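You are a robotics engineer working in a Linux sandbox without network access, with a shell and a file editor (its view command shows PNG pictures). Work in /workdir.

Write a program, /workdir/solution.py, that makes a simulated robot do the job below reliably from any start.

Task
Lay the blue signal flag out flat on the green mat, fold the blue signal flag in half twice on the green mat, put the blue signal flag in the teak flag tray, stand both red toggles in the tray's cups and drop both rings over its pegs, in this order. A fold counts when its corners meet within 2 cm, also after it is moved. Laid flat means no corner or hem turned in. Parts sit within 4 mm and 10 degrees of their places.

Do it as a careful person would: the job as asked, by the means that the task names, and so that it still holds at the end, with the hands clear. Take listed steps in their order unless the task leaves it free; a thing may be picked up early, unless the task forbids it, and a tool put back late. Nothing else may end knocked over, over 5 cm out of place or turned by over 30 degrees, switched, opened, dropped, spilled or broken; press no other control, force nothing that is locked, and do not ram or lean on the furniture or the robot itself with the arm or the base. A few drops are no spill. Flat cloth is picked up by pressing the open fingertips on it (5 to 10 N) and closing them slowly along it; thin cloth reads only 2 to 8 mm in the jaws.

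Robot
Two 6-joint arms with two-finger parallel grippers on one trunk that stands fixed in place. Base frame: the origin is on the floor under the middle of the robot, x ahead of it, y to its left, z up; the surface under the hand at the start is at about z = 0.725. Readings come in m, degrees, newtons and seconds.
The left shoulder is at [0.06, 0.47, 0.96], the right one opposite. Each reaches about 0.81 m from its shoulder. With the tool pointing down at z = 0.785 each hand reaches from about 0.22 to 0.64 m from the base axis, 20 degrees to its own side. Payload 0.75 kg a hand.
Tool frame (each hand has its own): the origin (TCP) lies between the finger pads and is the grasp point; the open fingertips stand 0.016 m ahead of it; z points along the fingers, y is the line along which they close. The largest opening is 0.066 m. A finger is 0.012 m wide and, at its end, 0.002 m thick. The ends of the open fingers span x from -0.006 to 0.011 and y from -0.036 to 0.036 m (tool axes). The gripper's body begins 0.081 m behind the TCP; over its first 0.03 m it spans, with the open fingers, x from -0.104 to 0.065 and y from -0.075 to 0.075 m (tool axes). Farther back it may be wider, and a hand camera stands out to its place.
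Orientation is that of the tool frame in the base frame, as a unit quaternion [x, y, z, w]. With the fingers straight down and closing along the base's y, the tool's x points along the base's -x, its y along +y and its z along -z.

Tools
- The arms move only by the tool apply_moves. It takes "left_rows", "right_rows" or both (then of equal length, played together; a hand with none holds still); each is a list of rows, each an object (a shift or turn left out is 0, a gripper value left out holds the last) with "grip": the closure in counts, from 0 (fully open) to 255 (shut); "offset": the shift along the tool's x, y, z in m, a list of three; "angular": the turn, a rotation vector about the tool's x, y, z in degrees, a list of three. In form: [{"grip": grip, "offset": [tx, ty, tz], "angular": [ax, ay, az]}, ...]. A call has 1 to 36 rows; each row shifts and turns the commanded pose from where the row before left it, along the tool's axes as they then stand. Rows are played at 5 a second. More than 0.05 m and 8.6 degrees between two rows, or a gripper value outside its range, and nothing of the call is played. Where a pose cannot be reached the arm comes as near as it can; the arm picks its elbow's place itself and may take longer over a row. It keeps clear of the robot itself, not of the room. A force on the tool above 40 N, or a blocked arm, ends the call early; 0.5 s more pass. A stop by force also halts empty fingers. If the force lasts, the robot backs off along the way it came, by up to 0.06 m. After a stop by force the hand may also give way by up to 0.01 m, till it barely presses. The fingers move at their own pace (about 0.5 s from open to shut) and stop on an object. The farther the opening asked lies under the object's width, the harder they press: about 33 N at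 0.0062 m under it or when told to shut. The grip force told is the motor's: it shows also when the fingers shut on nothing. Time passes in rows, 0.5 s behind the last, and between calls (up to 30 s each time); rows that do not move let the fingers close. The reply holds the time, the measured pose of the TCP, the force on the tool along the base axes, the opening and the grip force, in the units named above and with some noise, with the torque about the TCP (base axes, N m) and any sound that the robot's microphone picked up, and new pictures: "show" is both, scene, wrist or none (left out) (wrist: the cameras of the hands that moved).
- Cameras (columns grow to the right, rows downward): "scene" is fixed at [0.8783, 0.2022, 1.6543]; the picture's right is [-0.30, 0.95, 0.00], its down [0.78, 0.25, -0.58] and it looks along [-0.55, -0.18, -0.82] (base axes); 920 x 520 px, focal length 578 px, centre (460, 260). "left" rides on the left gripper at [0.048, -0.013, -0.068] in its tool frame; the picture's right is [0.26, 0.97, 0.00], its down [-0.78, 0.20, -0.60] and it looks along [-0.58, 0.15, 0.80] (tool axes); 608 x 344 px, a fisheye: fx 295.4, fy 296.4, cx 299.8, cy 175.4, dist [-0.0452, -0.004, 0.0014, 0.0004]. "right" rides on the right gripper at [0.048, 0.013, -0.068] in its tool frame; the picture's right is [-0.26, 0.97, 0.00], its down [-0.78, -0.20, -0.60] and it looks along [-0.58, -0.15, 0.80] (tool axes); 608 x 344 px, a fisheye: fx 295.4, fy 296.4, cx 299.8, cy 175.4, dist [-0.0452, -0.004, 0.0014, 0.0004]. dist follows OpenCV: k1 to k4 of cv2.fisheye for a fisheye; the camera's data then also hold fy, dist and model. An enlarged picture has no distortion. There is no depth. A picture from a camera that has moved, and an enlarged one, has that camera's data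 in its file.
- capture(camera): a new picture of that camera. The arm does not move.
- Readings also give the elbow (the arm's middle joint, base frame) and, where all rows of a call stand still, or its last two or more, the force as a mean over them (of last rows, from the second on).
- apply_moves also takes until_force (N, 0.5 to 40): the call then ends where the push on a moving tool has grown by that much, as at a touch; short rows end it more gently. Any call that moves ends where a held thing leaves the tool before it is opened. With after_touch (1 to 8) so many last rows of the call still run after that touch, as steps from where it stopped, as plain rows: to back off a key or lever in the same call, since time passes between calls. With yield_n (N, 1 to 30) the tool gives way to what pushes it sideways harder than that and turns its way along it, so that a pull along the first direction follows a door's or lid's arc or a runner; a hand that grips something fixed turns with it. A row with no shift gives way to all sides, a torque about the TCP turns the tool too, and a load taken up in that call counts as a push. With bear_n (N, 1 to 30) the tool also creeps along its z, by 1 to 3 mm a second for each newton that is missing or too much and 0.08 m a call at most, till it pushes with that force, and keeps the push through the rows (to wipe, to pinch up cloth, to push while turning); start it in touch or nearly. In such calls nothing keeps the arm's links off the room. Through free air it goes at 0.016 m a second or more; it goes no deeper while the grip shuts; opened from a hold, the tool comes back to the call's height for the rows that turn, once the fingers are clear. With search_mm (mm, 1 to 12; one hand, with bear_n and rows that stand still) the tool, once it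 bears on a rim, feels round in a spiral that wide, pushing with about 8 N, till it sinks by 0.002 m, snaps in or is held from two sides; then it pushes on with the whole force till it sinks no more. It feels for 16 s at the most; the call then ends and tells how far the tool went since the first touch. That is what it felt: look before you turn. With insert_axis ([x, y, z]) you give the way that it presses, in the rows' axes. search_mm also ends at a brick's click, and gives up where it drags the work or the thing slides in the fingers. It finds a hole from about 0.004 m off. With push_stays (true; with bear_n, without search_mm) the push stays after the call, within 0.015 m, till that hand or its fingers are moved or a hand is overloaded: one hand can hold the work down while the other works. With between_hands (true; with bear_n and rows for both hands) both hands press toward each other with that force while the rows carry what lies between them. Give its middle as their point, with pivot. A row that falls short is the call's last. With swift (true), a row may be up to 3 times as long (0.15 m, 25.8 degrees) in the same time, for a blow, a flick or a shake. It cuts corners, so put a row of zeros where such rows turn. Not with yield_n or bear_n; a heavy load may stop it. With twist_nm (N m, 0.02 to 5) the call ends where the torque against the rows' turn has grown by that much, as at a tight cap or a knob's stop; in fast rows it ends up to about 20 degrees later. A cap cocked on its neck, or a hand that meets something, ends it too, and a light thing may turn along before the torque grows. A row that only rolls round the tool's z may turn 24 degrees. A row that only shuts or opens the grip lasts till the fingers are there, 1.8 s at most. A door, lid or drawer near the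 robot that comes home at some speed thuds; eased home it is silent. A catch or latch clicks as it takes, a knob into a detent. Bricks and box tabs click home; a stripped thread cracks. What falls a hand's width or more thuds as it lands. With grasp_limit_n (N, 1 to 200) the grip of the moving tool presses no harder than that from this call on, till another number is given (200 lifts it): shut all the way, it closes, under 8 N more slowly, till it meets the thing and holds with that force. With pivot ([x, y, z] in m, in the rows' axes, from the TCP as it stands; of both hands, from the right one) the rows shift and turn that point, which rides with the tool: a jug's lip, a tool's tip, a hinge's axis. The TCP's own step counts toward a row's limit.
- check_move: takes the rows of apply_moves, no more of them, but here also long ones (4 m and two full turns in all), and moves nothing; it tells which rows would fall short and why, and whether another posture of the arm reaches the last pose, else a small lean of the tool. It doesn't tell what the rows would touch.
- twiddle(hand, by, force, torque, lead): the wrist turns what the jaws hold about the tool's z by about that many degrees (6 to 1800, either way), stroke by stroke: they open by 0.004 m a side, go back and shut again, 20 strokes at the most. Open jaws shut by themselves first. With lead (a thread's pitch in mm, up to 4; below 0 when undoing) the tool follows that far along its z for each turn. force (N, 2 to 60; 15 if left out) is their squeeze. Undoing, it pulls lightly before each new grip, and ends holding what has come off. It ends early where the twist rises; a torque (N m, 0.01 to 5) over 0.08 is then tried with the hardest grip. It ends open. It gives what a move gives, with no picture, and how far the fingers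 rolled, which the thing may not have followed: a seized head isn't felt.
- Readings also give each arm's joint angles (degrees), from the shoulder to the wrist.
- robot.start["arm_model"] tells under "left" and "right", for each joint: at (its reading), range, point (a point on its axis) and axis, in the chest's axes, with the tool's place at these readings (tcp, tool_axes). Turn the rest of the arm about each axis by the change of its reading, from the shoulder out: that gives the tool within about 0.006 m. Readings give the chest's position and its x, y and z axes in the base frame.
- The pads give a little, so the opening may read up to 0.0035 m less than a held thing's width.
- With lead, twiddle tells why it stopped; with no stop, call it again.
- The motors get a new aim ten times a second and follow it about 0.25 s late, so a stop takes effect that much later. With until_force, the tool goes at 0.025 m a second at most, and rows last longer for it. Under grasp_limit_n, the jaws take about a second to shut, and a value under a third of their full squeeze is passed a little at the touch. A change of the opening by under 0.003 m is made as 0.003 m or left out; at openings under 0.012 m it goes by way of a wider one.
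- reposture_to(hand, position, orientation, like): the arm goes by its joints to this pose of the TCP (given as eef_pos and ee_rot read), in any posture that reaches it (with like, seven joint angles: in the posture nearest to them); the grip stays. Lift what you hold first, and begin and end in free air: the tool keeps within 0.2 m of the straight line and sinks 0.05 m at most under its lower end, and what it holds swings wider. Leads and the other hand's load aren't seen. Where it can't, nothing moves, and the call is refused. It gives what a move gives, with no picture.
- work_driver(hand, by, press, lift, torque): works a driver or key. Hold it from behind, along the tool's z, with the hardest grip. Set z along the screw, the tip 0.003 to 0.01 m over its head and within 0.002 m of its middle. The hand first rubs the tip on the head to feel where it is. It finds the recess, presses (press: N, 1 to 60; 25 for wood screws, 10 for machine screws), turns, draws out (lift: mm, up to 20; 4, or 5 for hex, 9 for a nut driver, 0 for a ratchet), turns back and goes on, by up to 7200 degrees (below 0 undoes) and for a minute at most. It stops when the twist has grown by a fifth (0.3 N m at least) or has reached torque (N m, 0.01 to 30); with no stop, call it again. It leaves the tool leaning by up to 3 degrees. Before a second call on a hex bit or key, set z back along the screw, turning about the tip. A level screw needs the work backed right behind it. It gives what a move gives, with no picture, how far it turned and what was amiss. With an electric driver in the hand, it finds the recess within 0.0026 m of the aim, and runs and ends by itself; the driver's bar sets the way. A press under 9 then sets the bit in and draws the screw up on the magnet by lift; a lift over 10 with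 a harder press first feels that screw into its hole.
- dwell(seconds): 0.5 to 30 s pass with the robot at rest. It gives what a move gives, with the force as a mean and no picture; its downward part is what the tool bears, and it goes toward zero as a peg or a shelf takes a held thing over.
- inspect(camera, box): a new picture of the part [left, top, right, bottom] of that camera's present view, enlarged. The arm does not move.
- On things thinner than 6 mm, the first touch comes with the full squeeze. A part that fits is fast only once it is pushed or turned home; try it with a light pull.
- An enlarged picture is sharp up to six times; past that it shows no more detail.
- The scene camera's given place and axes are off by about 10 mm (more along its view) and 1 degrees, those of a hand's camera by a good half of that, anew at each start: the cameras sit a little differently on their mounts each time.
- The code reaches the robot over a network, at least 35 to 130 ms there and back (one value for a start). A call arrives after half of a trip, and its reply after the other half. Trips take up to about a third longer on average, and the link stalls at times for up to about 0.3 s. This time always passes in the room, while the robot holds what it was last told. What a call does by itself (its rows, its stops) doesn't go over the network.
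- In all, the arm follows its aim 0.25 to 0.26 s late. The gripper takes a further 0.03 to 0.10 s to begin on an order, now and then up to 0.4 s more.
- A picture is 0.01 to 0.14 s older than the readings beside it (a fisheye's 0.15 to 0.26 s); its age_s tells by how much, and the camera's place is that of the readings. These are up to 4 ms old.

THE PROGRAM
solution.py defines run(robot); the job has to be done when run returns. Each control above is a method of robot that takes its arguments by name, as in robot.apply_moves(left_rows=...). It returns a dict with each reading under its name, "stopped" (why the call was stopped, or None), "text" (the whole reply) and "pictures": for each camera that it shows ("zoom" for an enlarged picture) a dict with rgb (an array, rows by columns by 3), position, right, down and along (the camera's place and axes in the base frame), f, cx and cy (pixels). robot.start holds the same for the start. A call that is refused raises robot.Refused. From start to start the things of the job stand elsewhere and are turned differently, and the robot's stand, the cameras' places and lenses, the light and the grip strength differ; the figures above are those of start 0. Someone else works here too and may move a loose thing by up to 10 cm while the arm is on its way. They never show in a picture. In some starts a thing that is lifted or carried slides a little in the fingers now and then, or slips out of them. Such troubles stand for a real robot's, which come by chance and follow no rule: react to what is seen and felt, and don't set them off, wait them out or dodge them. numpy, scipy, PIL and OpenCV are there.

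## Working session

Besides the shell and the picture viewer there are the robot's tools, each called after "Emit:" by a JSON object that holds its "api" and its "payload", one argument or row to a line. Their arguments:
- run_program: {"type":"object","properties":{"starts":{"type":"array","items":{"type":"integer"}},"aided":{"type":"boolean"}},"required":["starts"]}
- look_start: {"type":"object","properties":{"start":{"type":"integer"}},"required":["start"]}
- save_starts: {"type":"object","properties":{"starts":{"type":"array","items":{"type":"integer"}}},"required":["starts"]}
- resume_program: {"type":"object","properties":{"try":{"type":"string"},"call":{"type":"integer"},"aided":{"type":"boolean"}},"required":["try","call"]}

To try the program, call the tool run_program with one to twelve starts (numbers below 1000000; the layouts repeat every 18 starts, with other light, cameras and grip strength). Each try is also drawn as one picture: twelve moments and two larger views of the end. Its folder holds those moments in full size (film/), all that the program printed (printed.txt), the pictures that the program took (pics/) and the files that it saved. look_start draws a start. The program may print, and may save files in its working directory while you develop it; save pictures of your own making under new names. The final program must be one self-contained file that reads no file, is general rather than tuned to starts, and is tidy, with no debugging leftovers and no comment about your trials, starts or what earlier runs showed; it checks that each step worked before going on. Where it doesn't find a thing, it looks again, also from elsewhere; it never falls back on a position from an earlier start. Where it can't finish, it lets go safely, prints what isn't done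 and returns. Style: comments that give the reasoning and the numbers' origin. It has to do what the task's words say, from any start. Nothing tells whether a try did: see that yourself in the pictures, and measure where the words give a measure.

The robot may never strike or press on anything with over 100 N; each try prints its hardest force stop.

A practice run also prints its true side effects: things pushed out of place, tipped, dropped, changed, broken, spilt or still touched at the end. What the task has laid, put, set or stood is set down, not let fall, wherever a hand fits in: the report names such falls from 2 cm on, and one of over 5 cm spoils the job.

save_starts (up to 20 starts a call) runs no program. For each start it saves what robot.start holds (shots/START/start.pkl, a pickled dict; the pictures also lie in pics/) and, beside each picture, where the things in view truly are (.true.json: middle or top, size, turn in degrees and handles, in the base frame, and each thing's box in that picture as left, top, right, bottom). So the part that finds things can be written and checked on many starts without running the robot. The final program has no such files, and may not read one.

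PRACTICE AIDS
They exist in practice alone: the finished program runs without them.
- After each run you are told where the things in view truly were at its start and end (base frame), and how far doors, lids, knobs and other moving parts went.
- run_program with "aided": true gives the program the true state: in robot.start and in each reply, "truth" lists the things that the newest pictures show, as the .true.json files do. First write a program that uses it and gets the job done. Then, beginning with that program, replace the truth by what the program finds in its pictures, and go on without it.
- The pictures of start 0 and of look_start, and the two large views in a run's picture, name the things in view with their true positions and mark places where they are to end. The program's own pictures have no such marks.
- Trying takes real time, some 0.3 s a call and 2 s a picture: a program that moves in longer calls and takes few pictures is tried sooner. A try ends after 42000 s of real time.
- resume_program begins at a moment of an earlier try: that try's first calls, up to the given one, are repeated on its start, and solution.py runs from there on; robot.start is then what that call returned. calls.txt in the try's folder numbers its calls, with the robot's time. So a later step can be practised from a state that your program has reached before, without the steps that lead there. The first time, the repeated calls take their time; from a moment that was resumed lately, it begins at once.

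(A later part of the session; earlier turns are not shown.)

```bash
cd /workdir; cat src/40_touch.py src/45_flag_sight.py src/60_flag.py src/90_run.py src/25_clear.py
```

```text
# ---------------------------------------------------------------- handling cloth

def tilted(R, way, degrees):
    """Tool axes turned so that the top of the hand leans the given way."""
    return turn(np.cross(UP, way) * np.radians(degrees)) @ R


def leaning(arm, points, yaw, least=0):
    """Tool axes that lean toward the bearing yaw just enough for the fingertips to reach the points."""
    return attitude(yaw, first_good(range(least, 38, 2), lambda lean: all(
        arm.stretch(tips_at(point, attitude(yaw, lean))) < REACH - 0.005 for point in points)))


def rolled(T, angle):
    """The pose with the line between its fingertips so many radians off level."""
    axis = unit(np.cross(T[:3, 1], UP))
    return tips_at(tips_of(T), turn(axis * (angle - np.arcsin(T[2, 1]))) @ T[:3, :3])


def resting(T):
    """The pose raised so that the lowest edge of leaning fingertips is where their middle was."""
    return shifted(T, -UP * min(x * T[2, 0] for x in (-0.0035, 0.0085)))


def press(rig, goals, force, openings, clear):
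    """Set the fingertips down on their goals, aiming from so far above, and bear on them."""
    goals = {arm: resting(T) for arm, T in goals.items()}
    rig.move(lifted(goals, clear + 0.02), 0.2, jaws=openings)
    rig.home_in(goals, (clear + 0.008, clear))
    rig.move(lifted(goals, 0.0005), 0.04, free=False)
    bear(rig, list(goals), force)


def bear(rig, arms, force):
    """Push straight down until each hand feels this force."""
    asked = {arm: force for arm in arms}
    for _ in range(4):
        rig.run({arm: [arm.joints] * 2 for arm in arms}, rest=1,
                push={arm: -UP * f for arm, f in asked.items()})
        # On the way down the joints' friction adds about 2 N to the reading.
        felt = {arm: arm.force[2] - 2.0 for arm in arms}
        if all(-0.2 < f / force - 1 < 0.7 for f in felt.values()):
            return
        asked = {arm: np.clip(asked[arm] + 0.5 * (force - felt[arm]), 0.6 * force, 1.6 * force)
                 for arm in arms}


def let_up(rig, arms):
    """Take the push off first, so that the fingertips rise without plucking at the cloth."""
    rig.run({arm: [arm.joints] * 2 for arm in arms}, push={arm: -UP for arm in arms})
    rig.move({arm: [shifted(arm.pose, UP * h) for h in (0.004, 0.008, 0.035)] for arm in arms}, 0.1)


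def levelling(arm, slope):
    """The command that gives the line between the fingertips this slope, by the wrist alone."""
    T, axes, _ = arm.chain(arm.joints + arm.offsets)
    step = np.linalg.solve(axes[3:].T, (slope - np.arcsin(T[2, 1])) * unit(np.cross(T[:3, 1], UP)))
    lead = step + STICTION[3:] * np.clip(step / 0.003, -1, 1)
    return np.r_[arm.command[:3], (arm.joints + arm.bend(arm.joints, arm.push))[3:] + lead]


def stroke(rig, goals, force, stages):
    """Slide the bearing fingertips through stages of openings; each stage lists those of its rows.

    Half a degree of slope would lift one fingertip off the cloth, so it is
    corrected between the stages.
    """
    slopes = {arm: np.arcsin(T[2, 1]) for arm, T in goals.items()}
    for stage in zip(*(stages[arm] for arm in goals)):
        for _ in range(3):
            reply = rig.play({arm: [levelling(arm, slopes[arm])] * len(stage[0]) for arm in goals},
                             {arm: 255 * (1 - np.array(w) / JAW) for arm, w in zip(goals, stage)})
            dbg('stroke', rig, goals, slopes)
            if not reply["stopped"]:
                break
            # Cloth that creeps under the pads can read as a slip, which ends the call and the push.
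            for arm in goals:
                arm.push = np.zeros(3)
            stage = [w[-1:] for w in stage]
            bear(rig, list(goals), force)


def pinch(rig, goals, force, opening, slowly=False):
    """Shut the bearing fingers; a ridge of cloth rises between them."""
    stages = [[opening], [opening - 0.006], [opening - 0.013], [opening / 2 - 0.0025], [0, 0]]
    if slowly:
        # The gripper takes no smaller steps than 3 mm, and none at all under 12 mm.
        stages = [[opening]] + np.array_split(np.arange(opening, 0.012, -0.0033)[1:], 4) + [[0, 0, 0]]
    stroke(rig, goals, force, {arm: stages for arm in goals})


def has_cloth(arms):
    """Empty jaws read no opening at all, a ridge of this cloth 1.5 mm and more."""
    return all(arm.width > 0.0006 for arm in arms)


def dipped(T, way, dip, opening):
    """The pose with the fingertip on the given side lower than the other one by dip."""
    return rolled(T, -dip / opening * np.sign(T[:3, 1] @ way))


def drag(rig, goals, force):
    """Slide the bearing fingertips to new places; the cloth goes with them."""
    def to_go(arm):
        return (tips_of(goals[arm]) - tips_of(arm.pose)) * [1, 1, 0]
    # The cloth's friction on the mat is about half of the push.
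    ways = {arm: to_go(arm) / (np.linalg.norm(to_go(arm)) + 0.004) for arm in goals}
    if rig.move({arm: tips_at(tips_of(arm.pose) + to_go(arm) - 0.01 * ways[arm], T[:3, :3])
                 for arm, T in goals.items()}, 0.05,
                push={arm: force * (0.5 * ways[arm] - UP) for arm in goals})["stopped"]:
        return
    dbg('aim', rig, goals)
    # The soft arms run on or lag by some millimetres, so the rest of the way is measured.
    steps = {arm: arm.solve(shifted(arm.pose, to_go(arm)), arm.joints + arm.offsets)[0]
             - arm.offsets - arm.joints for arm in goals}
    rig.play({arm: [arm.command + share * steps[arm] for share in (0.5, 1)] for arm in goals})
    dbg('aim', rig, goals)
# ---------------------------------------------------------------- seeing the flag

FLAG = np.array([0.300, 0.378])    # depth and width of the spread flag, measured
HOIST = 0.024                      # width of the white strip along its left hem
# The corners' order: near left, near right, far right, far left.
DIAGONALS = np.array([[-1, 1, 0], [-1, -1, 0], [1, -1, 0], [1, 1, 0]])


class Border:
    """Where the flag ends in a picture: points on the table, with outward normals.

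    White is much like the grey table, so it counts as flag only on a given mat;
    beyond that mat's edge the white strip is taken to lie left of the blue.
    """

    def __init__(self, view, middle, half, step, mat=None):
        plan = Plan(view, middle, half, TABLE + 0.001, step)
        rgb = smooth(plan.rgb)
        cloth, green = is_blue(rgb), is_green(rgb)
        if mat is not None and green.any():
            white = ~green & (rgb.min(2) > 0.95 * np.median(rgb[green, 1]))
            rows = round(HOIST / step)
            strip = cv2.dilate(opened(cloth, 1).astype(np.uint8), np.ones((rows, 1)), anchor=(0, rows - 1)) > 0
            cloth = closed(cloth | np.where(mat.covers(plan.points, 0.003), white, strip), 3)
        cloth = sum(blobs(opened(cloth, 1), 3e-4 / step ** 2), np.zeros(cloth.shape))
        p, n = edges(smooth(255 * cloth, 1.5), 20)
        inside, outside = (sample(rgb, p + n * d / step) for d in (0.005, -0.005))
        # Where the black robot lies outside, it only hides the flag.
        free = is_green(outside) | (outside[:, 0] > 0.6 * inside[:, 2])
        self.points = plan.world(p[free]) * [1, 1, 0] + TABLE * UP
        self.normals = np.c_[-n[free], np.zeros(free.sum())]
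        self.step = step

    def extreme(self, way):
        return self.points[np.argmax(self.points @ way)] if len(self.points) else None

    def bulge(self, point, out, aside=0.008):
        """How far beyond this point the border passes it, judged from so far to either side."""
        beyond, beside = (self.points - point) @ out, (self.points - point) @ np.cross(UP, out)
        near = (self.normals @ out > 0.5) & (np.abs(beside) < aside) & (np.abs(beyond) < 0.03)
        return np.median(beyond[near]) if near.any() else 0.0

    def hem(self, start, along, out, length, within):
        """The hem that runs about so from start, as (point, direction), or None."""
        s, d = (self.points - start) @ along, (self.points - start) @ out
        keep = (self.normals @ out > 0.85) & (s > 0.005) & (s < length) & (np.abs(d) < within)
        s, d = s[keep], d[keep]
        if len(s) < 5:
            return None
        # Of all slopes up to 11 degrees, take the line that has most points within 1.5 mm.
        offsets = np.sort(d - np.linspace(-0.2, 0.2, 21)[:, None] * s)
        votes = np.array([np.searchsorted(o, o + 0.003) - np.arange(len(o)) for o in offsets])
        i, j = np.unravel_index(np.argmax(votes), votes.shape)
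        on = np.abs(d - (i - 10) * 0.02 * s - offsets[i, j] - 0.0015) < 0.002
        if on.sum() * self.step < max(0.012, 0.2 * length):
            return None
        s, d = s[on], d[on]
        # A short piece tells little about the slope, which then stays as expected.
        slope = np.mean((s - s.mean()) * d) / (s.var() + 0.008 ** 2)
        return start + (d.mean() - slope * s.mean()) * out, unit(along + slope * out)


class Corner:
    """A corner of the flag, with the directions in which its side hem and cross hem leave it."""

    def __init__(self, point, along, inward):
        self.point, self.along, self.inward = at(point, TABLE), unit(along), unit(inward)

    def spot(self, along, inward, height=0.0):
        return self.point + along * self.along + inward * self.inward + height * UP

    def seen(self, view, within=0.025, lengths=(0.1, 0.1)):
        """This corner as the picture shows it, where the lines of its hems cross; or None.

        A curled tip misleads, so the lines are better than the tip itself.
        """
        strip = HOIST if self.inward[1] < 0 else 0.0
        border = Border(view, self.spot(0.04, 0.04 + strip), 0.1, 0.0007)
        start = self.spot(0, strip)
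        side = border.hem(start, self.along, -self.inward, lengths[0], within)
        cross = border.hem(start, self.inward, -self.along, lengths[1], within)
        if side is None or cross is None:
            return None
        steps = np.linalg.solve(np.c_[side[1], -cross[1]][:2], (cross[0] - side[0])[:2])
        return Corner(side[0] + steps[0] * side[1] - strip * cross[1], side[1], cross[1])


def corners_from(points):
    """The four corners of a quadrilateral, given as points in the usual order."""
    return [Corner(points[i], points[3 - i] - points[i], points[i ^ 1] - points[i]) for i in range(4)]


def rough_flag(rig, mat):
    """The flag's corners from the scene camera, as its farthest points along the diagonals."""
    border = Border(rig.look(rig.scene), (0.48, 0.0), np.array([0.29, 0.48]), 0.002, mat)
    if len(border.points) < 100:
        return None
    return corners_from([border.extreme(way) for way in DIAGONALS])


class Bundle:
    """The twice folded flag in a picture, about here.

    It has the points that its blue covers (none if it is not seen), the place of
    its open corners, and the way out from its middle to them.
    """

    def __init__(self, view, middle):
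        plan = Plan(view, middle, 0.24, TABLE + 0.012, 0.002)
        rgb = smooth(plan.rgb)
        blue = blobs(closed(opened(is_blue(rgb), 1) & view.shows(plan.points), 3), 1500)
        self.points, self.corner = plan.points[blue[0]] if blue else [], None
        if not blue:
            return
        self.middle = at(self.points.mean(0), TABLE)
        seams = blobs(closed(ndimage.binary_dilation(blue[0], iterations=5) & opened(is_white(rgb), 2), 2), 60)
        if seams:
            # The corners are at the far end of the strip, which lies left of the flag's white patch.
            seam = max((plan.points[part] for part in seams), key=lambda points: points[:, 1].mean())
            along = np.linalg.svd(seam - seam.mean(0), full_matrices=False)[2][0]
            along *= np.sign(along[0])
            self.corner = at(seam[np.argmax(seam @ along)] + 0.016 * np.cross(UP, along), TABLE)
            self.out = unit(self.corner - self.middle)


def sharp_corners(plan, mask, span, out):
    """Where the outline of a mask turns sharply within so many mm to either side and points about this way."""
    found, n = [], round(span / plan.step)
    for contour in cv2.findContours(mask.astype(np.uint8), cv2.RETR_EXTERNAL, cv2.CHAIN_APPROX_NONE)[0]:
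        if len(contour) < 12 * n:
            continue
        points = plan.world(ndimage.gaussian_filter1d(contour[:, 0].astype(float), 1.0, axis=0, mode="wrap"))
        before, after = unit(points - np.roll(points, n, 0)), unit(np.roll(points, -n, 0) - points)
        sharpness = np.degrees(np.arctan2(0.05 - np.cross(before, after)[:, 2], np.sum(before * after, 1)))
        ways = unit(before - after)
        keep = (sharpness > 50) & (sharpness == ndimage.maximum_filter1d(sharpness, 2 * n + 1, mode="wrap"))
        found += [(p, w) for p, w in zip(points[keep], ways[keep]) if w @ out > 0.45]
    return found


def loose_corners(view, near, out):
    """The tips of the folded flag's corners near a point, as lists of the white and the blue ones.

    out is the way from the flag's middle to them. The white ones lie on top; a blue
    one shows only where it stands out from under them.
    """
    plan = Plan(view, near, 0.07, near[2] + 0.005, 0.0003)
    rgb = smooth(plan.rgb, 0.8)
    r, g, b = channels(rgb)
    clear = view.shows(plan.points, 1)
    white = opened(is_white(rgb) & clear, 2)
    blue = (b > 1.15 * np.maximum(r, g)) & (b > 45) & clear
    ground = (is_green(rgb) | is_wood(rgb)) & clear
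    cloth = next(iter(blobs(closed(white | blue, 2), 5000)), np.zeros_like(blue))
    inner = ndimage.binary_erosion(clear, iterations=15)

    def share(mask, point):
        return sample(mask.astype(float), plan.cells([point]))[0]

    def tips(mask, span):
        return [(p, way) for p, way in sharp_corners(plan, mask, span, out)
                if share(inner, p) > 0.5 and np.linalg.norm(p - near) < 0.055]
    whites = [p for p, way in tips(closed(white & cloth, 3), 0.003) if share(ground | blue, p + 0.002 * way) > 0.5]
    blues = [p for p, way in tips(cloth, 0.002)
             if share(ground, p + 0.002 * way) > 0.5 and share(blue, p - 0.0012 * way) > 0.5]
    # Both white corners are equally far from the flag's middle; what lies well behind is a ripple in the hem.
    whites = [p for p in whites if p @ out > max(q @ out for q in whites) - 0.012]
    blunt = white & cloth & (np.linalg.norm(plan.points - near, axis=-1) < 0.04)
    if not whites and blunt.any():
        # A tip that has been pressed blunt is still the white that lies farthest out.
        whites = [max(plan.points[blunt][::5], key=lambda p: p @ out)]
    return [[at(p, near[2]) for p in tips] for tips in (whites, blues)]
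# ---------------------------------------------------------------- spreading the flag

AHEAD, LEFT = np.array([1.0, 0.0, 0.0]), np.array([0.0, 1.0, 0.0])


def choose_place(rig, mat):
    """Where to spread the flag, as (near hem, middle line): on the mat and clear of the board."""
    things = wooden_things(rig.look(rig.scene))
    board = [part[:, 1].min() for part in things if part[:, 1].min() > mat.place[1]]
    clutter = min(board, default=mat.place[1] + MAT[1] / 2) - 0.012
    room = (MAT[1] - FLAG[1]) / 2 - 0.012
    # Both hands reach best near the robot's middle line, but one of them has to reach the flag's middle.
    best = 0.03 if mat.place[1] > 0.02 else -0.03
    middle = min(np.clip(best, mat.place[1] - room, mat.place[1] + room), clutter - FLAG[1] / 2)
    return np.array([mat.place[0] - FLAG[0] / 2 + 0.005, max(middle, mat.place[1] - room)])


def flat_corners(place):
    return corners_from([at(place + [FLAG[0] / 2, 0] + way[:2] * FLAG / 2, TABLE) for way in DIAGONALS])


def view_sides(rig, corners):
    """Each hand's picture of its side of the flag."""
    hems = {rig.left: (corners[0], corners[3]), rig.right: (corners[1], corners[2])}

    def poses(apart):
        return {arm: lookout(arm, (a.spot(0.02, 0.05) + b.spot(0, 0.05)) / 2 + apart * arm.side * LEFT,
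                             0.28, -arm.side * 100) for arm, (a, b) in hems.items()}
    # Over a flag that is bunched up, the two hands would meet.
    apart = first_good(np.arange(0, 0.16, 0.01), lambda apart: hand_gap(*poses(apart).values()) > 0.03)
    return rig.peer(poses(apart), jaws={arm: JAW for arm in hems})


def shortfalls(corners):
    """How much shorter than the flag's own its left, near, right and far hems measure."""
    points = np.array([corner.point for corner in corners])
    return np.tile(FLAG, 2) - np.linalg.norm(points - np.roll(points, 1, 0), axis=1)


class Survey:
    """The flag as the hands see it from both sides; its corners are None if they do not."""

    def __init__(self, rig, mat, expected):
        views, sides = view_sides(rig, expected), [rig.left, rig.right, rig.right, rig.left]
        dbg('keep', rig, 'sides', *views.values())
        middle = np.mean([corner.point for corner in expected], axis=0)
        self.borders = {arm: Border(view, middle + LEFT * arm.side * 0.13, np.array([0.24, 0.16]), 0.001, mat)
                        for arm, view in views.items()}
        tips = [self.borders[arm].extreme(way) for arm, way in zip(sides, DIAGONALS)]
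        self.corners, self.flat = None, False
        if any(tip is None for tip in tips):
            return
        self.corners = corners_from(tips)
        self.width = sum(border.extreme(arm.side * LEFT)[1] * arm.side for arm, border in self.borders.items())
        # The far left tip curls up and so seems to lie 6 mm farther off than it does.
        self.short = shortfalls(self.corners) + [0.006, 0, 0.002, 0]
        exact = [corner.seen(views[arm], 0.04, (0.14, 0.08)) for corner, arm in zip(self.corners, sides)]
        dbg('corners', rig, 'outer', self.corners)
        dbg('corners', rig, 'exact', exact)
        # A corner that is turned in would leave a gap; one that only curls up moves 12 mm at most.
        whole = all(corner is None or np.linalg.norm(tip - corner.point) < 0.016
                    for tip, corner in zip(tips, exact))
        exact = corners_from([tip if corner is None else corner.point for tip, corner in zip(tips, exact)])
        # The old pleats leave waves that take up some 15 mm of the width even when it is drawn taut.
        across = np.abs(shortfalls(exact)[1::2])
        dbg('log', 'short', mm(self.short), mm(across), whole, 'width', mm(self.width))
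        if whole and self.short[::2].max() < 0.011 and across.max() < 0.026 and across.sum() < 0.04:
            self.corners, self.flat = exact, True


def spread(rig, survey, place, station):
    """Press on both side hems and draw them to where they belong.

    The station counts from the near corners, or back from the far ones if it is negative.
    """
    force, goals, hems, ends = 6.0, {}, {}, {}
    pair = survey.corners[:2] if station > 0 else survey.corners[:1:-1]
    # On the left the fingers have to stay on the white strip, clear of the pleats.
    for arm, corner, inset in zip(rig.arms, pair, (0.015, 0.022)):
        out = arm.side * np.sign(station) * np.cross(UP, corner.along)
        first, second = (corner.spot(abs(station) + s * JAW, 0) for s in (-0.5, 0.5))
        first, second = (p + out * survey.borders[arm].bulge(p, out) for p in (first, second))
        hems[arm] = (first + second) / 2, arm.side * np.sign(station) * unit(np.cross(UP, second - first))
        spot = hems[arm][0] - inset * hems[arm][1]
        goals[arm] = tips_at(spot, leaning(arm, [spot + UP * 0.05], bearing(-hems[arm][1]), 15))
    rig.travel(lifted(goals, 0.05), 0.05)
    press(rig, goals, force, {arm: JAW for arm in goals}, 0.008)
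    for arm, (hem, out) in hems.items():
        # Taut cloth would rise in a ridge between the hands, so each leaves 5 mm of slack.
        y = place[1] + arm.side * (FLAG[1] / 2 - 0.005 - (hem - tips_of(arm.pose)) @ out)
        end = at([place[0] + 0.004 + station % FLAG[0], y], TABLE)
        ends[arm] = tips_at(end, leaning(arm, [end], -arm.side * 90, 15))
    drag(rig, ends, force)
    let_up(rig, rig.arms)


def draw_out(rig, survey, place, arm):
    """Pull a ruck out of this arm's side: the other hand takes the near hem, this one the far hem."""
    force, other = 6.0, rig.other(arm)
    near, far = survey.corners[::3] if arm is rig.left else survey.corners[1:3]
    # The other hand reaches 0.16 m across the robot's middle line.
    inset = max(0.04, arm.side * near.point[1] - 0.16)
    own, opposite = survey.short[::2] if arm is rig.left else survey.short[2::-2]
    gain = own + (opposite - own) * inset / FLAG[1] - 0.003
    back = np.clip(near.point[0] - place[0], 0, gain)
    spots = {other: near.spot(0.025, inset), arm: far.spot(0.03, inset)}
    ways = {other: -back * near.along, arm: (gain - back) * near.along}
    goals = {a: tips_at(p, leaning(a, [p + UP * 0.05, p + ways[a]], a.outward(p), 6)) for a, p in spots.items()}
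    # The hands go there and back in turn, for their ways cross.
    for a in (arm, other):
        rig.travel({a: shifted(goals[a], UP * 0.05)}, 0.05, jaws={a: 0.02})
    press(rig, goals, force, {a: 0.02 for a in goals}, 0.008)
    drag(rig, {a: shifted(a.pose, ways[a]) for a in goals}, force)
    let_up(rig, rig.arms)
    retire(rig, [other])


def lay_flat(rig, mat, place):
    """Bring the flag to lie flat at the place, and return its corners."""
    expected = None
    for _ in range(9):
        if expected is None:
            retire(rig, rig.arms)
            expected = rough_flag(rig, mat) or flat_corners(place)
        survey = Survey(rig, mat, expected)
        dbg('state', rig, f'flat={survey.flat}', [])
        if survey.corners is None:
            expected = None
            continue
        middle = np.mean([corner.point for corner in survey.corners], axis=0)[:2]
        if survey.flat and np.abs(middle - place - [FLAG[0] / 2, 0]).max() < 0.025:
            return survey.corners
        left, near, right, far = survey.short
        if survey.width < FLAG[1] - 0.04 or survey.flat:
            # The white strip shows widest a little short of the middle.
            spread(rig, survey, place, 0.135)
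        elif max(left, right) > 0.011:
            draw_out(rig, survey, place, rig.left if left > right else rig.right)
        else:
            spread(rig, survey, place, 0.07 if near > far else -0.07)
        expected = flat_corners(place)
    raise Trouble("the flag does not lie flat")
# ---------------------------------------------------------------- the job

STEPS = ["lay the flag flat and fold it twice", "put the flag in the tray", "stand the toggles in the cups",
         "drop the rings over the pegs", "slide the tray back to its place"]


def job(rig):
    """Do the steps in their order; yields after each one that has been seen to hold."""
    mat, keeper = calibrate(rig), TrayKeeper(rig)
    dbg('calibrated', rig, mat)
    mover, places = PartMover(rig, keeper), [(Toggle, Tray.CUPS), (Ring, Tray.PEGS)]
    middle = fold_flag(rig, mat, keeper)
    yield
    stow_flag(rig, keeper, middle)
    dbg('shape', rig, 'STOWED')
    yield
    for kind, sockets in places:
        mover.stow(kind, sockets)
        yield
    keeper.put_back()
    # The parts are looked at once more after that ride, and put right if need be.
    for kind, sockets in places:
        mover.stow(kind, sockets)
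    keeper.put_back()
    dbg('shape', rig, 'END')
    yield


def let_go_safely(rig):
    """Lower whatever a hand still holds until it touches, open, and take both hands clear."""
    for arm in rig.arms:
        if arm.grip > 250 and arm.width > 0.0006:
            down = at(tips_of(arm.pose), TABLE + 0.003) - tips_of(arm.pose)
            rig.move({arm: shifted(arm.pose, down)}, 0.05, free=False, until_force=8)
            rig.hold([arm], 2, jaws={arm: min(arm.width + 0.012, JAW)})
    retire(rig, rig.arms)


def run(robot):
    rig, undone = Rig(robot), list(STEPS)
    try:
        for _ in job(rig):
            undone.pop(0)
    except (Trouble, robot.Refused) as trouble:
        print(f"Stopped: {trouble}.")
    print("Not done: " + "; ".join(undone) + "." if undone else "All done.")
    let_go_safely(rig)
# ---------------------------------------------------------------- reach and clearance

REACH = 0.588                          # the longest stretch of an arm that still leaves it nimble
PLATFORM = np.array([0.18, 0.835])     # front and top of the robot's own platform, as pictured
# The hand as boxes (low corner, high corner) in tool axes, measured in pictures:
# rail, body and wrist, stalk, the box on it, and the camera.
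HAND_BOXES = np.array([
    [[-0.028, -0.076, -0.100], [0.028, 0.076, -0.074]],
    [[-0.030, -0.028, -0.225], [0.030, 0.028, -0.074]],
    [[-0.070, -0.020, -0.140], [-0.030, 0.020, -0.100]],
    [[-0.110, -0.026, -0.138], [-0.064, 0.026, -0.094]],
    [[0.028, -0.026, -0.094], [0.063, 0.026, -0.066]]])
BODY_POINTS = np.array([low + share * (high - low) for low, high in HAND_BOXES
                        for share in itertools.product(np.linspace(0, 1, 4), repeat=3)])


def platform_gap(T):
    p = apply(T, BODY_POINTS)
    return np.maximum(p[:, 0] - PLATFORM[0], p[:, 2] - PLATFORM[1]).min()


def hand_gap(A, B):
    """The least distance between the bodies of two hands."""
    def one_way(T):
        p = apply(T, BODY_POINTS)[:, None]
        out = np.maximum(HAND_BOXES[:, 0] - p, p - HAND_BOXES[:, 1])
        return np.linalg.norm(np.maximum(out, 0), axis=-1).min()
    return min(one_way(inverse(A) @ B), one_way(inverse(B) @ A))
```

```bash
cd /workdir; cat dev/devtools.py dev/build.py dev/full.py dev/e_flag.py; cat /tmp/sh.sh
```

```text
import pickle, os, time, traceback
np.set_printoptions(suppress=True,linewidth=200,precision=4)
_f=open("log.txt","w")
def log(*a):
    _f.write(" ".join(str(i) for i in a)+"\n"); _f.flush()
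def thing(r,name): return [t for t in r.get('truth',[]) if t['name']==name]
def logflag(rig,tag=''):
    f=thing(rig.reply,'blue signal flag')
    if f: f=f[0]; log('   flag',tag,f['own_corners'],'open',f['lies_open'],'top',f['top_z'])
    return f
def logarm(rig,tag,goals=None):
    for a in goals or rig.arms:
        log(f"{tag:9s}{a.name[0]} t{rig.reply['t']:.1f} tip",tips_of(a.pose).round(4),'err',((tips_of(a.pose)-tips_of(goals[a]))*1000).round(1) if goals else '','F',a.force,'w',a.width,rig.reply[a.name+'_grasp_force'],rig.reply['stopped'] or '')
def save_cal(rig,mat,name='cal.pkl'):
    pickle.dump(dict(bal=[c.balance for c in [rig.scene]+rig.arms],mat=mat.place,scene=rig.scene.mount,arms={a.name:(a.offsets,a.mount,a.command,a.grip) for a in rig.arms}),open(name,'wb'))
def load_cal(rig,name,cmd=False):
    d=pickle.load(open(name,'rb')); rig.scene.mount=d['scene']
    for c,b in zip([rig.scene]+rig.arms,d['bal']): c.balance=b
    for a in rig.arms:
        a.offsets,a.mount=d['arms'][a.name][:2]
        if cmd: a.command,a.grip=d['arms'][a.name][2:]
    return Mat(*d['mat'])

_n=[0]
def snap(rig,tag,c=(0.42,0.02),half=0.26,z=TABLE):
    P=rig.scene_view.pixels(np.array([[c[0]+a*half*0.8,c[1]+b*half,z] for a in(-1,1) for b in(-1,1)]))
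    v=rig.look(rig.scene,np.r_[np.maximum(P.min(0),0),np.minimum(P.max(0),[919,519])])
    keep(v,tag); return v
def keep(v,tag):
    _n[0]+=1; cv2.imwrite(f's{_n[0]:02d}_{tag}.jpg',np.clip(v.rgb[...,::-1],0,255).astype(np.uint8))
START=int(os.getcwd().split('start')[-1].split('_')[0])
VIEWS=[]; DEV=dict(off=np.zeros(2))
def pack(v): return dict(rgb=np.clip(v.rgb,0,255).astype(np.uint8),focal=v.focal,centre=v.centre,dist=v.dist,pose=v.pose,who=v.owner.name,tool=getattr(v.owner,'pose',None),width=getattr(v.owner,'width',None))
def mm(x): return (np.asarray(x)*1000).round().astype(int).tolist()
def truth(rig,name='blue signal flag'):
    if rig.reply.get('truth'): DEV['truth']=rig.reply['truth']
    return [t for t in DEV.get('truth',[]) if t['name']==name]
def true_corners(rig):
    f=truth(rig); return np.array(f[0]['own_corners'])+np.r_[DEV['off'],0] if f else None
def dbg(kind,*a):
    if kind=='log': return log('  ',*a)
    if kind=='reach':
        e=np.linalg.norm(tips_of(a[0].chain(a[2])[0])-tips_of(a[1]))
        if e>0.002: log('   UNREACHED',a[0].name,mm(e),mm(tips_of(a[1])),np.degrees(a[2]).round())
        return
    rig=a[0]; t=f"t{rig.reply['t']:.0f}"
    if kind=='state':
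        C=true_corners(rig); s=''
        if C is not None:
            f=truth(rig)[0]; D=np.linalg.norm(C[:,None]-C,axis=2)*1000
            s=f"C {mm(C-UP*TABLE)} d03 {D[0,3]:.0f} d12 {D[1,2]:.0f} MAX {D.max():.0f} open {f['lies_open']} top {f['top_z']}".replace(', ',',')
        log(f"S {a[1]:8s}",t,*[f"{x.name[0]}{mm(tips_of(x.pose)-UP*TABLE)}w{x.width*1000:.1f}".replace(', ',',') for x in a[2]],s,(rig.reply['stopped'] or '')[:50])
    elif kind=='stroke': log('     stroke',*[f"{x.name[0]} {np.degrees(np.arcsin(x.pose[2,1])-a[2][x]):.2f} z{(tips_of(x.pose)[2]-TABLE)*1000:.1f} F{x.force[2]:.0f} w{x.width*1000:.1f} |" for x in a[1]],(rig.reply['stopped'] or '')[:50])
    elif kind=='keep':
        truth(rig)
        for v in a[2:]: keep(v,a[1]+v.owner.name[0]); VIEWS.append((a[1],pack(v),DEV.get('truth'),DEV['off']))
    elif kind=='zoom': dbg('keep',rig,a[1],rig.look(a[2],(120,0,480,220)))
    elif kind=='wrist': dbg('keep',rig,a[1],rig.look(a[2]))
    elif kind=='corners':
        C=true_corners(rig)
        log('   V',a[1],*[None if c is None else mm((c.point-(0 if C is None else C[i]))[:2]) for i,c in enumerate(a[2])])
    elif kind=='upper':
        C=true_corners(rig); arm,c,g=a[1:]; i=0 if c.inward[1]<0 else 1
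        log('   V upper',arm.name[0],None if g is None else mm(g),'' if C is None else f"true {mm([(C[3-i]-c.point)@c.along,(C[3-i]-c.point)@c.inward])} corner err {mm((c.point-C[i])[:2])}")
    elif kind=='tray':
        T=truth(rig,'teak flag tray'); log('   V tray',t,mm(a[1].place[:2]),round(a[1].yaw,1),'' if not T else f"err {mm(a[1].place[:2]-T[0]['centre'][:2]-DEV['off'])} {a[1].yaw-T[0]['yaw']-90:.1f}")
    elif kind=='arm': x=a[2]; log(f"   A {a[1]:8s}",t,x.name[0],((tips_of(x.pose)-UP*TABLE)*1000).round(1),f"w{x.width*1000:.1f}",'F',x.force,(rig.reply['stopped'] or '')[:60],*a[3:])
    elif kind=='goal': x=a[2]; log(f"   G {a[1]:8s}",t,x.name[0],'off',((tips_of(x.pose)-tips_of(a[3]))*1000).round(1),'rot',round(np.degrees(np.linalg.norm(rotvec(x.pose[:3,:3].T@a[3][:3,:3]))),1),'F',x.force,(rig.reply['stopped'] or '')[:60])
    elif kind=='part':
        dbg('keep',rig,a[1],a[3]); p=a[2]; T=truth(rig,'flag toggle')+truth(rig,'halyard ring'); s=''
        if p and T:
            q=min(T,key=lambda q:np.linalg.norm(q['centre']-p.centre)); s=f"err {((p.centre-q['centre']-np.r_[DEV['off'],0])*1000).round(1)} {q['name'][-6:]} tilt {q['tilt']}"
        log('   P',a[1],t,*([p.NAME,mm(p.centre-TABLE*UP),f'tilt {p.tilt:.0f}'] if p else ['NONE']),s)
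    elif kind in globals(): globals()[kind](*a)
def begin(robot):
    """fresh start or resumed try"""
    path=f'/workdir/dev/cal/{START}.pkl'
    if robot.start['t']>1:
        s0=pickle.load(open('/workdir/shots/0/start.pkl','rb'))
        for k in ('arm_model','chest axes','chest position'): robot.start.setdefault(k,s0[k])
        if 'scene' not in robot.start.setdefault('pictures',{}): robot.start['pictures']['scene']=robot.capture(camera='scene')['pictures']['scene']
    rig=Rig(robot)
    if os.path.exists(path) and (robot.start['t']>1 or DEV.get('cached',True)):
        mat=load_cal(rig,path)
        for x in rig.arms: x.grip=255*(1-x.width/JAW)
    else:
        mat=calibrate(rig); save_cal(rig,mat)
    import json
    T=json.load(open(f'/workdir/shots/{START%18}/pics/000_scene.true.json'))['things']
    DEV['off']=mat.place[:2]-[t for t in T if t['name']=='green mat'][0]['top'][:2]
    return rig,mat
def guarded(f):
    def run(robot):
        try: f(robot)
        except Trouble as e: log('TROUBLE',e); print('TROUBLE',e)
        except Exception: log(traceback.format_exc()); print('CRASH')
        finally: pickle.dump(VIEWS,open('views.pkl','wb'))
    return run
def fresh(rig):
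    if not rig.reply.get('truth'):
        r=rig.robot.capture(camera='scene')
        if r.get('truth'): DEV['truth']=r['truth']
    return true_corners(rig)
def aim(rig,goals): log('   aim',*[f"{a.name[0]}{((tips_of(a.pose)-tips_of(T))*1000).round(1)}" for a,T in goals.items()])
def pinched(rig):
    C=fresh(rig)
    if C is not None: log('PINCH',*[f"{a.name[0]} w{a.width*1000:.1f} d {mm([tips_of(a.pose)[0]-C[i,0], C[3-i,0]-tips_of(a.pose)[0]])}" for i,a in enumerate(rig.arms)])
def aim2(rig,arm,T):
    C=true_corners(rig); log('   aim2',arm.name[0],((tips_of(arm.pose)-tips_of(T))*1000).round(1),round(wrapped(bearing(arm.pose[:3,1])-bearing(T[:3,1])),1),*([] if C is None else ['vs truth y',mm(tips_of(arm.pose)[1]-C[:,1].mean()),'yaw',round(wrapped(bearing(arm.pose[:3,1])-bearing(C[0]+C[3]-C[1]-C[2])),1)]))
def pairs(rig, tag):
    C=fresh(rig)
    if C is None: return
    f = truth(rig)[0]
    log(f"P {tag:7s} t{rig.reply['t']:.0f} L short/in/z", mm([C[0,0]-C[3,0], C[0,1]-C[3,1]]), mm(C[[0,3],2]-TABLE), 'R', mm([C[1,0]-C[2,0], C[2,1]-C[1,1]]), mm(C[[1,2],2]-TABLE), 'at', mm(C[0,:2]), mm(C[1,:2]), f['lies_open'], f['top_z'])
def shape(rig, tag):
    C=fresh(rig)
    if C is None: return
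    f = truth(rig)[0]; D = np.linalg.norm(C[:, None] - C, axis=2) * 1000; H=np.linalg.norm((C[:, None] - C)[...,:2], axis=2) * 1000; m = C.mean(0) * [1, 1, 0] + TABLE * UP
    log(f"Q {tag:7s} t{rig.reply['t']:.0f} MAX {D.max():.0f} H {H.max():.0f} at {mm(m[:2])} {mm(C - m)} top {f['top_z']}".replace(', ', ','), *[f"w{a.width*1000:.1f}" for a in rig.arms], (rig.reply['stopped'] or '')[:60])
ORDER=[216,217,218,219,220,221,222,223,224,228,230,232]
def grip(rig,arms): log('   grip',*[f"{a.name[0]} w{a.width*1000:.1f} {rig.reply[a.name+'_grasp_force']}" for a in arms])
def tips(rig,near,W,B):
    C=true_corners(rig); T=np.array(W+B)
    if not len(T): return log('   tips NONE near',mm(near[:2]))
    m=T.mean(0) if C is None else C.mean(0)
    log('   tips W',mm([(p-m)[:2] for p in W]),'B',mm([(p-m)[:2] for p in B]),'spread',mm(np.linalg.norm(T[:,None]-T,axis=2).max()),'near off',mm((near-m)[:2]),'' if C is None else f"true {mm((C-m)[:,:2])}")
def clamp(rig,arm,off,zero):
    C=true_corners(rig); p=tips_of(arm.pose)
    log(f"K {arm.name[0]} t{rig.reply['t']:.0f} w {arm.width*1000:.1f} off {off*1000:.1f} zero {zero*1000:.1f} at {mm(p-TABLE*UP)}",'' if C is None else f"true {(C[:,1].mean()-p[1])*1000:.1f} C {mm(C-at(p,TABLE))} top {truth(rig)[0]['top_z']}".replace(', ',','))
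def calibrated(rig,mat):
    import json
    T=json.load(open(f'/workdir/shots/{START%18}/pics/000_scene.true.json'))['things']
    DEV['off']=mat.place[:2]-[t for t in T if t['name']=='green mat'][0]['top'][:2]
    save_cal(rig,mat); log('CAL',rig.reply['t'],'mat',mm(mat.place[:2]),'off',mm(DEV['off']))
"""build.py [experiment.py ...]: solution.py = src/*.py (+ dev helpers + experiment); without arguments dbg() lines are dropped"""
import sys,glob,re
s='\n\n'.join(open(f).read() for f in sorted(glob.glob('/workdir/src/*.py')))
clean=re.sub(r'(?m)^ *dbg\(.*\n','',s)
open('/workdir/dev/sol.py','w').write(clean)
if len(sys.argv)>1: s+='\n\n'+open('/workdir/dev/devtools.py').read()+'\n\n'+'\n\n'.join(open(f).read() for f in sys.argv[1:])
else: s=clean
open('/workdir/solution.py','w').write(s)
compile(s,'solution.py','exec')
run=guarded(run)
@guarded
def run(robot):
    rig,mat=begin(robot)
    keeper=TrayKeeper(rig)
    middle=fold_flag(rig,mat,keeper)
    stow_flag(rig,keeper,middle)
    shape(rig,'STOWED')
for d in runs/$1_start*; do echo "== ${d##*start}"; grep -E '^(P FOLD1|K |Q (FOLD2|SQ|shut|dragged|scooped|in|END))|   tips|squeeze|GIVE|TROUBLE|Trace|Error|STOP' $d/log.txt | grep -v -E "${2:-zzzz}" | sed 's/, /,/g; s/ true \[\[.*//; s/ top .*//; s/ near off.*//; s/short.in.z//; s/corners (r,t) from spot//; s/ zero .* true/ true/' | cut -c1-150; done
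```

```bash
cd /workdir; bash /tmp/sh.sh 058 'shut|scooped|Q in|STOP'
```

```text
== 252
P FOLD1   t87 L  [-4,9] [3,12] R [3,-3] [0,0] at [445,173] [450,-206] 0.47 0.744
K r t107 w 2.1 off -2.8 true -2.8 C [[52,157,3],[56,-156,0],[53,-161,0],[51,149,15]]
Q FOLD2   t114 MAX 32 H 31 at [416,4] [[9,1,5],[-16,8,6],[-3,2,0],[10,-10,13]]
   tips W [[8,-1],[13,-7]] B [[-16,7]] spread 32
   squeeze 38 out 42 yaw 64 lean 10
Q SQ      t135 MAX 6 H 4 at [423,19] [[0,3,4],[-2,-1,2],[-1,-1,0],[2,-1,0]]
   tips W [[-2,0]] B [] spread 0
   tips W [[5,-2]] B [[1,-4]] spread 4
Q END     t414 MAX 7 H 6 at [435,-286] [[0,3,12],[-2,-3,9],[-2,0,7],[4,-1,8]]
== 253
P FOLD1   t86 L  [14,9] [2,14] R [14,-1] [0,0] at [460,159] [456,-219] 0.48 0.743
K r t108 w 1.8 off -1.9 true -1.0 C [[61,157,3],[65,-155,0],[52,-155,0],[46,149,14]]
K r t111 w 64.7 off 4.1 true 5.8 C [[60,169,2],[71,-152,0],[58,-154,0],[44,161,15]]
K r t128 w 2.2 off -0.4 true 3.2 C [[60,125,3],[81,-109,0],[70,-115,0],[43,113,27]]
Q FOLD2   t135 MAX 20 H 19 at [430,-28] [[6,5,7],[3,1,3],[3,-4,1],[-12,-1,13]]
   tips W [[6,4]] B [] spread 0
   squeeze 26 out 42 yaw 60 lean 10
Q SQ      t152 MAX 17 H 10 at [438,-20] [[3,4,1],[1,2,2],[1,-3,1],[-3,-4,15]]
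   tips W [[1,1]] B [] spread 0
   tips W [[5,2]] B [] spread 0
Q END     t520 MAX 14 H 11 at [569,-331] [[4,5,11],[0,0,11],[0,-4,10],[-4,-1,20]]
== 254
P FOLD1   t85 L  [3,8] [3,13] R [1,-1] [0,0] at [451,220] [455,-157] 0.47 0.745
K l t105 w 1.9 off -7.3 true -14.2 C [[91,131,2],[68,-154,0],[68,-155,0],[84,121,19]]
K l t108 w 65.0 off -2.4 true -9.8 C [[95,140,3],[72,-158,0],[72,-159,0],[84,137,17]]
K l t122 w 2.2 off 2.5 true -5.6 C [[92,105,6],[70,-111,0],[68,-117,0],[78,100,16]]
Q FOLD2   t129 MAX 24 H 18 at [447,72] [[12,0,2],[-7,2,1],[-5,3,1],[-1,-6,22]]
   tips W [[10,3]] B [] spread 0
   squeeze 26 out 42 yaw 60 lean 26
Q SQ      t148 MAX 16 H 11 at [456,82] [[7,2,0],[-4,-1,1],[-3,0,0],[0,-1,14]]
   tips W [[7,4]] B [] spread 0
   tips W [[7,3],[9,0]] B [] spread 3
Q END     t411 MAX 17 H 15 at [542,-268] [[9,-1,6],[-5,-4,7],[-5,5,7],[0,-1,20]]
== 255
P FOLD1   t83 L  [-7,11] [2,15] R [-3,-1] [0,1] at [441,160] [442,-219] 0.43 0.75
K r t102 w 2.1 off -3.7 true -6.0 C [[58,147,2],[59,-153,0],[64,-153,1],[65,134,16]]
Q FOLD2   t109 MAX 32 H 31 at [444,-22] [[7,-1,4],[-17,11,4],[2,-2,2],[7,-9,12]]
   tips W [[7,0],[12,-5]] B [[-17,12]] spread 33
   squeeze 39 out 42 yaw 59 lean 10
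Q SQ      t128 MAX 10 H 10 at [454,-6] [[0,5,2],[-3,4,0],[0,-6,2],[4,-2,2]]
   tips W [[-1,3],[3,-1]] B [] spread 7
   tips W [[-1,4],[4,2]] B [] spread 5
Q END     t472 MAX 13 H 13 at [443,-401] [[0,6,9],[-3,1,6],[0,-7,10],[4,0,10]]
== 256
P FOLD1   t79 L  [-5,15] [4,17] R [9,-6] [0,0] at [447,162] [451,-217] 0.44 0.746
K r t98 w 1.8 off 2.9 true 2.1 C [[57,162,2],[54,-146,0],[47,-153,0],[61,145,17]]
K r t106 w 64.7 off 2.2 true 2.0 C [[61,163,2],[57,-147,0],[51,-154,0],[65,147,16]]
K r t121 w 2.2 off -6.6 true -18.4 C [[83,94,12],[45,-120,0],[39,-128,2],[80,80,19]]
Q FOLD2   t129 MAX 55 H 52 at [427,-51] [[21,-4,13],[-23,14,3],[-17,8,1],[19,-17,21]]
   tips W [[27,0],[29,-11]] B [[-23,12]] spread 57
   squeeze 63 out 42 yaw 66 lean 10
Q SQ      t147 MAX 31 H 27 at [452,-46] [[10,3,15],[-6,10,2],[-6,3,1],[2,-16,17]]
   tips W [[-36,73],[17,4]] B [] spread 87
   tips W [[-29,75]] B [[-86,85],[-5,22]] spread 102
   squeeze 66 out 45 yaw 52 lean 10
Q SQ      t195 MAX 43 H 41 at [514,-377] [[12,1,19],[-8,4,8],[-10,16,7],[8,-21,19]]
   tips W [[-8,44],[19,3]] B [[-40,38]] spread 69
   WOULD GIVE UP 32
Q END     t438 MAX 47 H 46 at [519,-285] [[12,0,18],[-9,6,8],[-12,18,8],[8,-23,20]]
== 257
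P FOLD1   t83 L  [-2,11] [3,14] R [4,-4] [0,0] at [443,162] [444,-218] 0.45 0.744
K r t104 w 1.9 off 3.7 true 0.7 C [[62,161,4],[41,-152,0],[39,-157,0],[64,149,15]]
K r t108 w 64.8 off 3.0 true 0.8 C [[65,162,2],[43,-153,0],[40,-158,0],[66,151,14]]
K r t130 w 2.2 off -10.3 true -20.9 C [[82,87,7],[55,-117,0],[52,-129,0],[79,74,17]]
Q FOLD2   t138 MAX 26 H 25 at [432,-40] [[8,-3,8],[-11,8,11],[-4,7,11],[6,-11,16]]
   tips W [[9,-3],[11,-7]] B [[-2,9]] spread 21
   squeeze 29 out 42 yaw 53 lean 10
Q SQ      t155 MAX 12 H 12 at [443,-31] [[4,2,12],[-5,2,8],[-3,1,7],[5,-5,10]]
   tips W [[5,2],[3,-7]] B [] spread 9
   tips W [[11,5],[8,-8]] B [[-8,8],[-12,-89],[-13,-94]] spread 102
   squeeze 66 out 46 yaw -3 lean 10
Q SQ      t204 MAX 20 H 20 at [499,-427] [[7,-2,12],[-6,0,11],[-9,7,14],[8,-5,11]]
   tips W [[6,-5]] B [[-8,6],[-7,-2],[-2,-18],[-12,-34]] spread 41
   squeeze 47 out 46 yaw -5 lean 10
Q SQ      t223 MAX 16 H 16 at [510,-421] [[8,3,6],[-5,-3,6],[-8,2,7],[7,-1,7]]
   tips W [[4,-3]] B [[-10,0],[-1,-11],[-9,-18]] spread 20
   squeeze 26 out 46 yaw 40 lean 10
Q SQ      t238 MAX 18 H 17 at [515,-413] [[7,5,11],[-8,-4,7],[-7,-3,6],[7,4,11]]
   tips W [[7,2]] B [[-5,-35]] spread 39
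Q END     t476 MAX 19 H 18 at [514,-291] [[7,4,9],[-9,-5,7],[-6,-4,6],[7,4,12]]
== 258
P FOLD1   t84 L  [4,9] [3,13] R [7,-2] [0,0] at [446,164] [448,-215] 0.45 0.744
K r t104 w 1.9 off -5.4 true -7.6 C [[79,140,3],[78,-149,0],[71,-152,0],[73,130,15]]
K r t107 w 64.8 off -3.0 true -4.9 C [[83,145,3],[82,-148,0],[75,-152,0],[76,136,13]]
K r t121 w 2.2 off 1.6 true -9.4 C [[87,106,3],[68,-115,0],[63,-121,0],[79,91,16]]
Q FOLD2   t127 MAX 28 H 25 at [446,-49] [[8,3,7],[1,-2,3],[-9,11,4],[0,-12,18]]
   tips W [[9,3]] B [[-9,9]] spread 19
   squeeze 26 out 42 yaw 60 lean 10
Q SQ      t145 MAX 19 H 18 at [451,-45] [[7,1,5],[-2,-2,1],[-6,8,3],[0,-8,8]]
   tips W [[8,0]] B [[-6,7]] spread 15
   squeeze 26 out 42 yaw 64 lean 10
Q SQ      t159 MAX 29 H 28 at [453,-42] [[4,6,1],[-6,1,1],[-4,9,0],[5,-17,8]]
   tips W [[3,3]] B [[-4,7]] spread 8
   tips W [[4,-1]] B [[-7,16]] spread 21
   squeeze 27 out 24 yaw 32 lean 10
Q SQ      t203 MAX 47 H 47 at [514,-458] [[10,10,9],[-2,5,8],[-8,16,8],[1,-30,6]]
   tips W [[5,7]] B [[-12,13]] spread 18
   squeeze 26 out 24 yaw 70 lean 10
Q SQ      t219 MAX 44 H 44 at [523,-450] [[0,13,9],[0,2,7],[-10,13,7],[10,-26,7]]
   tips W [[-3,9]] B [[-4,-1]] spread 10
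Q END     t504 MAX 44 H 44 at [533,-341] [[1,12,11],[2,0,7],[-11,13,7],[9,-26,7]]
== 259
P FOLD1   t90 L  [-4,8] [3,13] R [-1,-3] [0,0] at [446,210] [448,-168] 0.46 0.738
K l t116 w 2.2 off -2.7 true -2.1 C [[59,151,3],[66,-150,0],[71,-152,0],[62,141,15]]
Q FOLD2   t123 MAX 44 H 44 at [422,96] [[-8,12,5],[-14,5,1],[24,-18,1],[-3,2,12]]
   tips W [[-7,12]] B [[25,-17]] spread 43
   squeeze 66 out 42 yaw -128 lean 10
Q SQ      t148 MAX 17 H 17 at [432,119] [[-1,-1,15],[-9,1,1],[9,1,1],[1,-1,15]]
   tips W [[-2,1],[0,-10]] B [[9,2]] spread 15
   squeeze 26 out 42 yaw -170 lean 10
Q SQ      t163 MAX 19 H 19 at [448,128] [[1,6,6],[-10,-7,1],[9,-4,1],[1,5,6]]
   tips W [[1,5]] B [[9,-3]] spread 11
   tips W [[-8,3]] B [[8,-5]] spread 18
   squeeze 26 out 61 yaw 65 lean 10
Q SQ      t212 MAX 23 H 23 at [501,-306] [[7,3,11],[-8,-13,7],[9,3,7],[-8,6,10]]
   tips W [[-12,-4],[-7,-5]] B [] spread 5
Q END     t456 MAX 22 H 22 at [493,-151] [[7,3,11],[-8,-12,7],[8,3,7],[-9,6,11]]
== 260
P FOLD1   t83 L  [6,6] [2,15] R [7,-3] [0,0] at [461,156] [458,-219] 0.49 0.742
K r t104 w 1.9 off -6.2 true -11.6 C [[80,137,6],[62,-154,0],[55,-157,0],[73,129,18]]
K r t106 w 65.3 off 5.5 true 2.8 C [[75,158,3],[66,-148,0],[59,-152,0],[66,152,15]]
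K r t121 w 2.3 off -2.6 true -5.7 C [[75,119,2],[58,-122,0],[53,-124,0],[66,103,12]]
Q FOLD2   t128 MAX 22 H 21 at [434,-37] [[4,8,7],[-5,5,3],[7,-12,1],[-7,0,13]]
   tips W [[7,8]] B [[8,-14]] spread 22
   squeeze 42 out 42 yaw 29 lean 10
Q SQ      t146 MAX 32 H 19 at [437,-26] [[0,-1,28],[-2,9,3],[11,-4,2],[-8,-3,28]]
   tips W [[10,8]] B [[9,-8]] spread 16
   squeeze 26 out 42 yaw -1 lean 10
Q SQ      t162 MAX 30 H 19 at [447,-16] [[0,3,4],[-3,2,1],[11,-3,1],[-8,-1,24]]
   tips W [[1,7],[6,1]] B [] spread 8
   tips W [[4,17]] B [[8,-14]] spread 31
   squeeze 37 out 32 yaw 6 lean 10
Q SQ      t211 MAX 24 H 22 at [533,-442] [[2,2,7],[-3,-5,7],[10,-5,7],[-9,7,15]]
   tips W [[4,8]] B [[3,1],[7,-4]] spread 12
Q END     t443 MAX 22 H 21 at [540,-331] [[3,2,7],[-2,-6,9],[10,-2,7],[-9,7,15]]
== 261
P FOLD1   t83 L  [-8,12] [3,12] R [0,-6] [0,0] at [446,223] [452,-156] 0.48 0.738
K l t105 w 2.4 off -2.5 true 2.5 C [[40,160,3],[66,-143,0],[66,-150,0],[49,145,12]]
Q FOLD2   t112 MAX 27 H 26 at [423,106] [[-9,7,7],[-1,2,3],[15,-4,1],[-3,-4,14]]
   tips W [[-9,6]] B [[0,2],[16,-3]] spread 26
   squeeze 51 out 42 yaw -114 lean 10
Q SQ      t135 MAX 12 H 6 at [431,132] [[-1,0,12],[-2,0,2],[3,1,2],[-2,-2,13]]
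   tips W [[-2,-1]] B [[-55,6],[5,2]] spread 60
   tips W [[1,4],[8,-3]] B [] spread 10
Q END     t424 MAX 18 H 14 at [467,-230] [[0,1,15],[-5,1,8],[0,5,8],[6,-7,20]]
== 262
P FOLD1   t81 L  [6,14] [3,16] R [-2,-19] [0,0] at [448,156] [437,-208] 0.46 0.744
K r t118 w 2.0 off -6.8 true -2.4 C [[61,147,3],[46,-132,0],[45,-158,0],[52,134,18]]
K r t120 w 64.7 off -2.8 true 1.5 C [[69,150,3],[53,-129,0],[52,-155,0],[57,139,16]]
K r t135 w 2.5 off 1.3 true 15.4 C [[64,121,2],[65,-73,0],[72,-100,0],[50,112,15]]
Q FOLD2   t142 MAX 42 H 41 at [423,-47] [[9,15,4],[-5,-24,1],[3,-3,1],[-7,11,15]]
   tips W [[8,14]] B [] spread 0
   squeeze 26 out 42 yaw 60 lean 10
Q SQ      t160 MAX 39 H 39 at [430,-38] [[9,12,2],[-8,-23,5],[0,-3,0],[-2,14,1]]
   tips W [[7,11]] B [] spread 0
   tips W [[4,13]] B [[0,-5]] spread 19
Q END     t441 MAX 43 H 43 at [440,-398] [[7,15,7],[-6,-26,12],[3,-4,6],[-4,15,7]]
== 263
P FOLD1   t79 L  [-4,6] [3,15] R [-1,1] [0,0] at [442,220] [447,-159] 0.47 0.742
K l t98 w 2.1 off 0.3 true -1.9 C [[60,156,3],[67,-158,0],[69,-157,0],[63,150,15]]
Q FOLD2   t105 MAX 23 H 22 at [441,98] [[-6,4,6],[-2,5,5],[13,-8,1],[-5,-2,12]]
   tips W [[-7,4]] B [[-2,6],[13,-6]] spread 22
   squeeze 47 out 42 yaw -118 lean 10
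Q SQ      t130 MAX 12 H 4 at [449,120] [[-1,1,9],[1,2,3],[1,-1,0],[-2,-2,12]]
   tips W [[-2,0]] B [] spread 0
   tips W [[-4,3]] B [[1,0]] spread 5
Q END     t415 MAX 15 H 8 at [494,-247] [[-4,1,19],[3,-2,13],[4,2,6],[-4,-1,19]]
```

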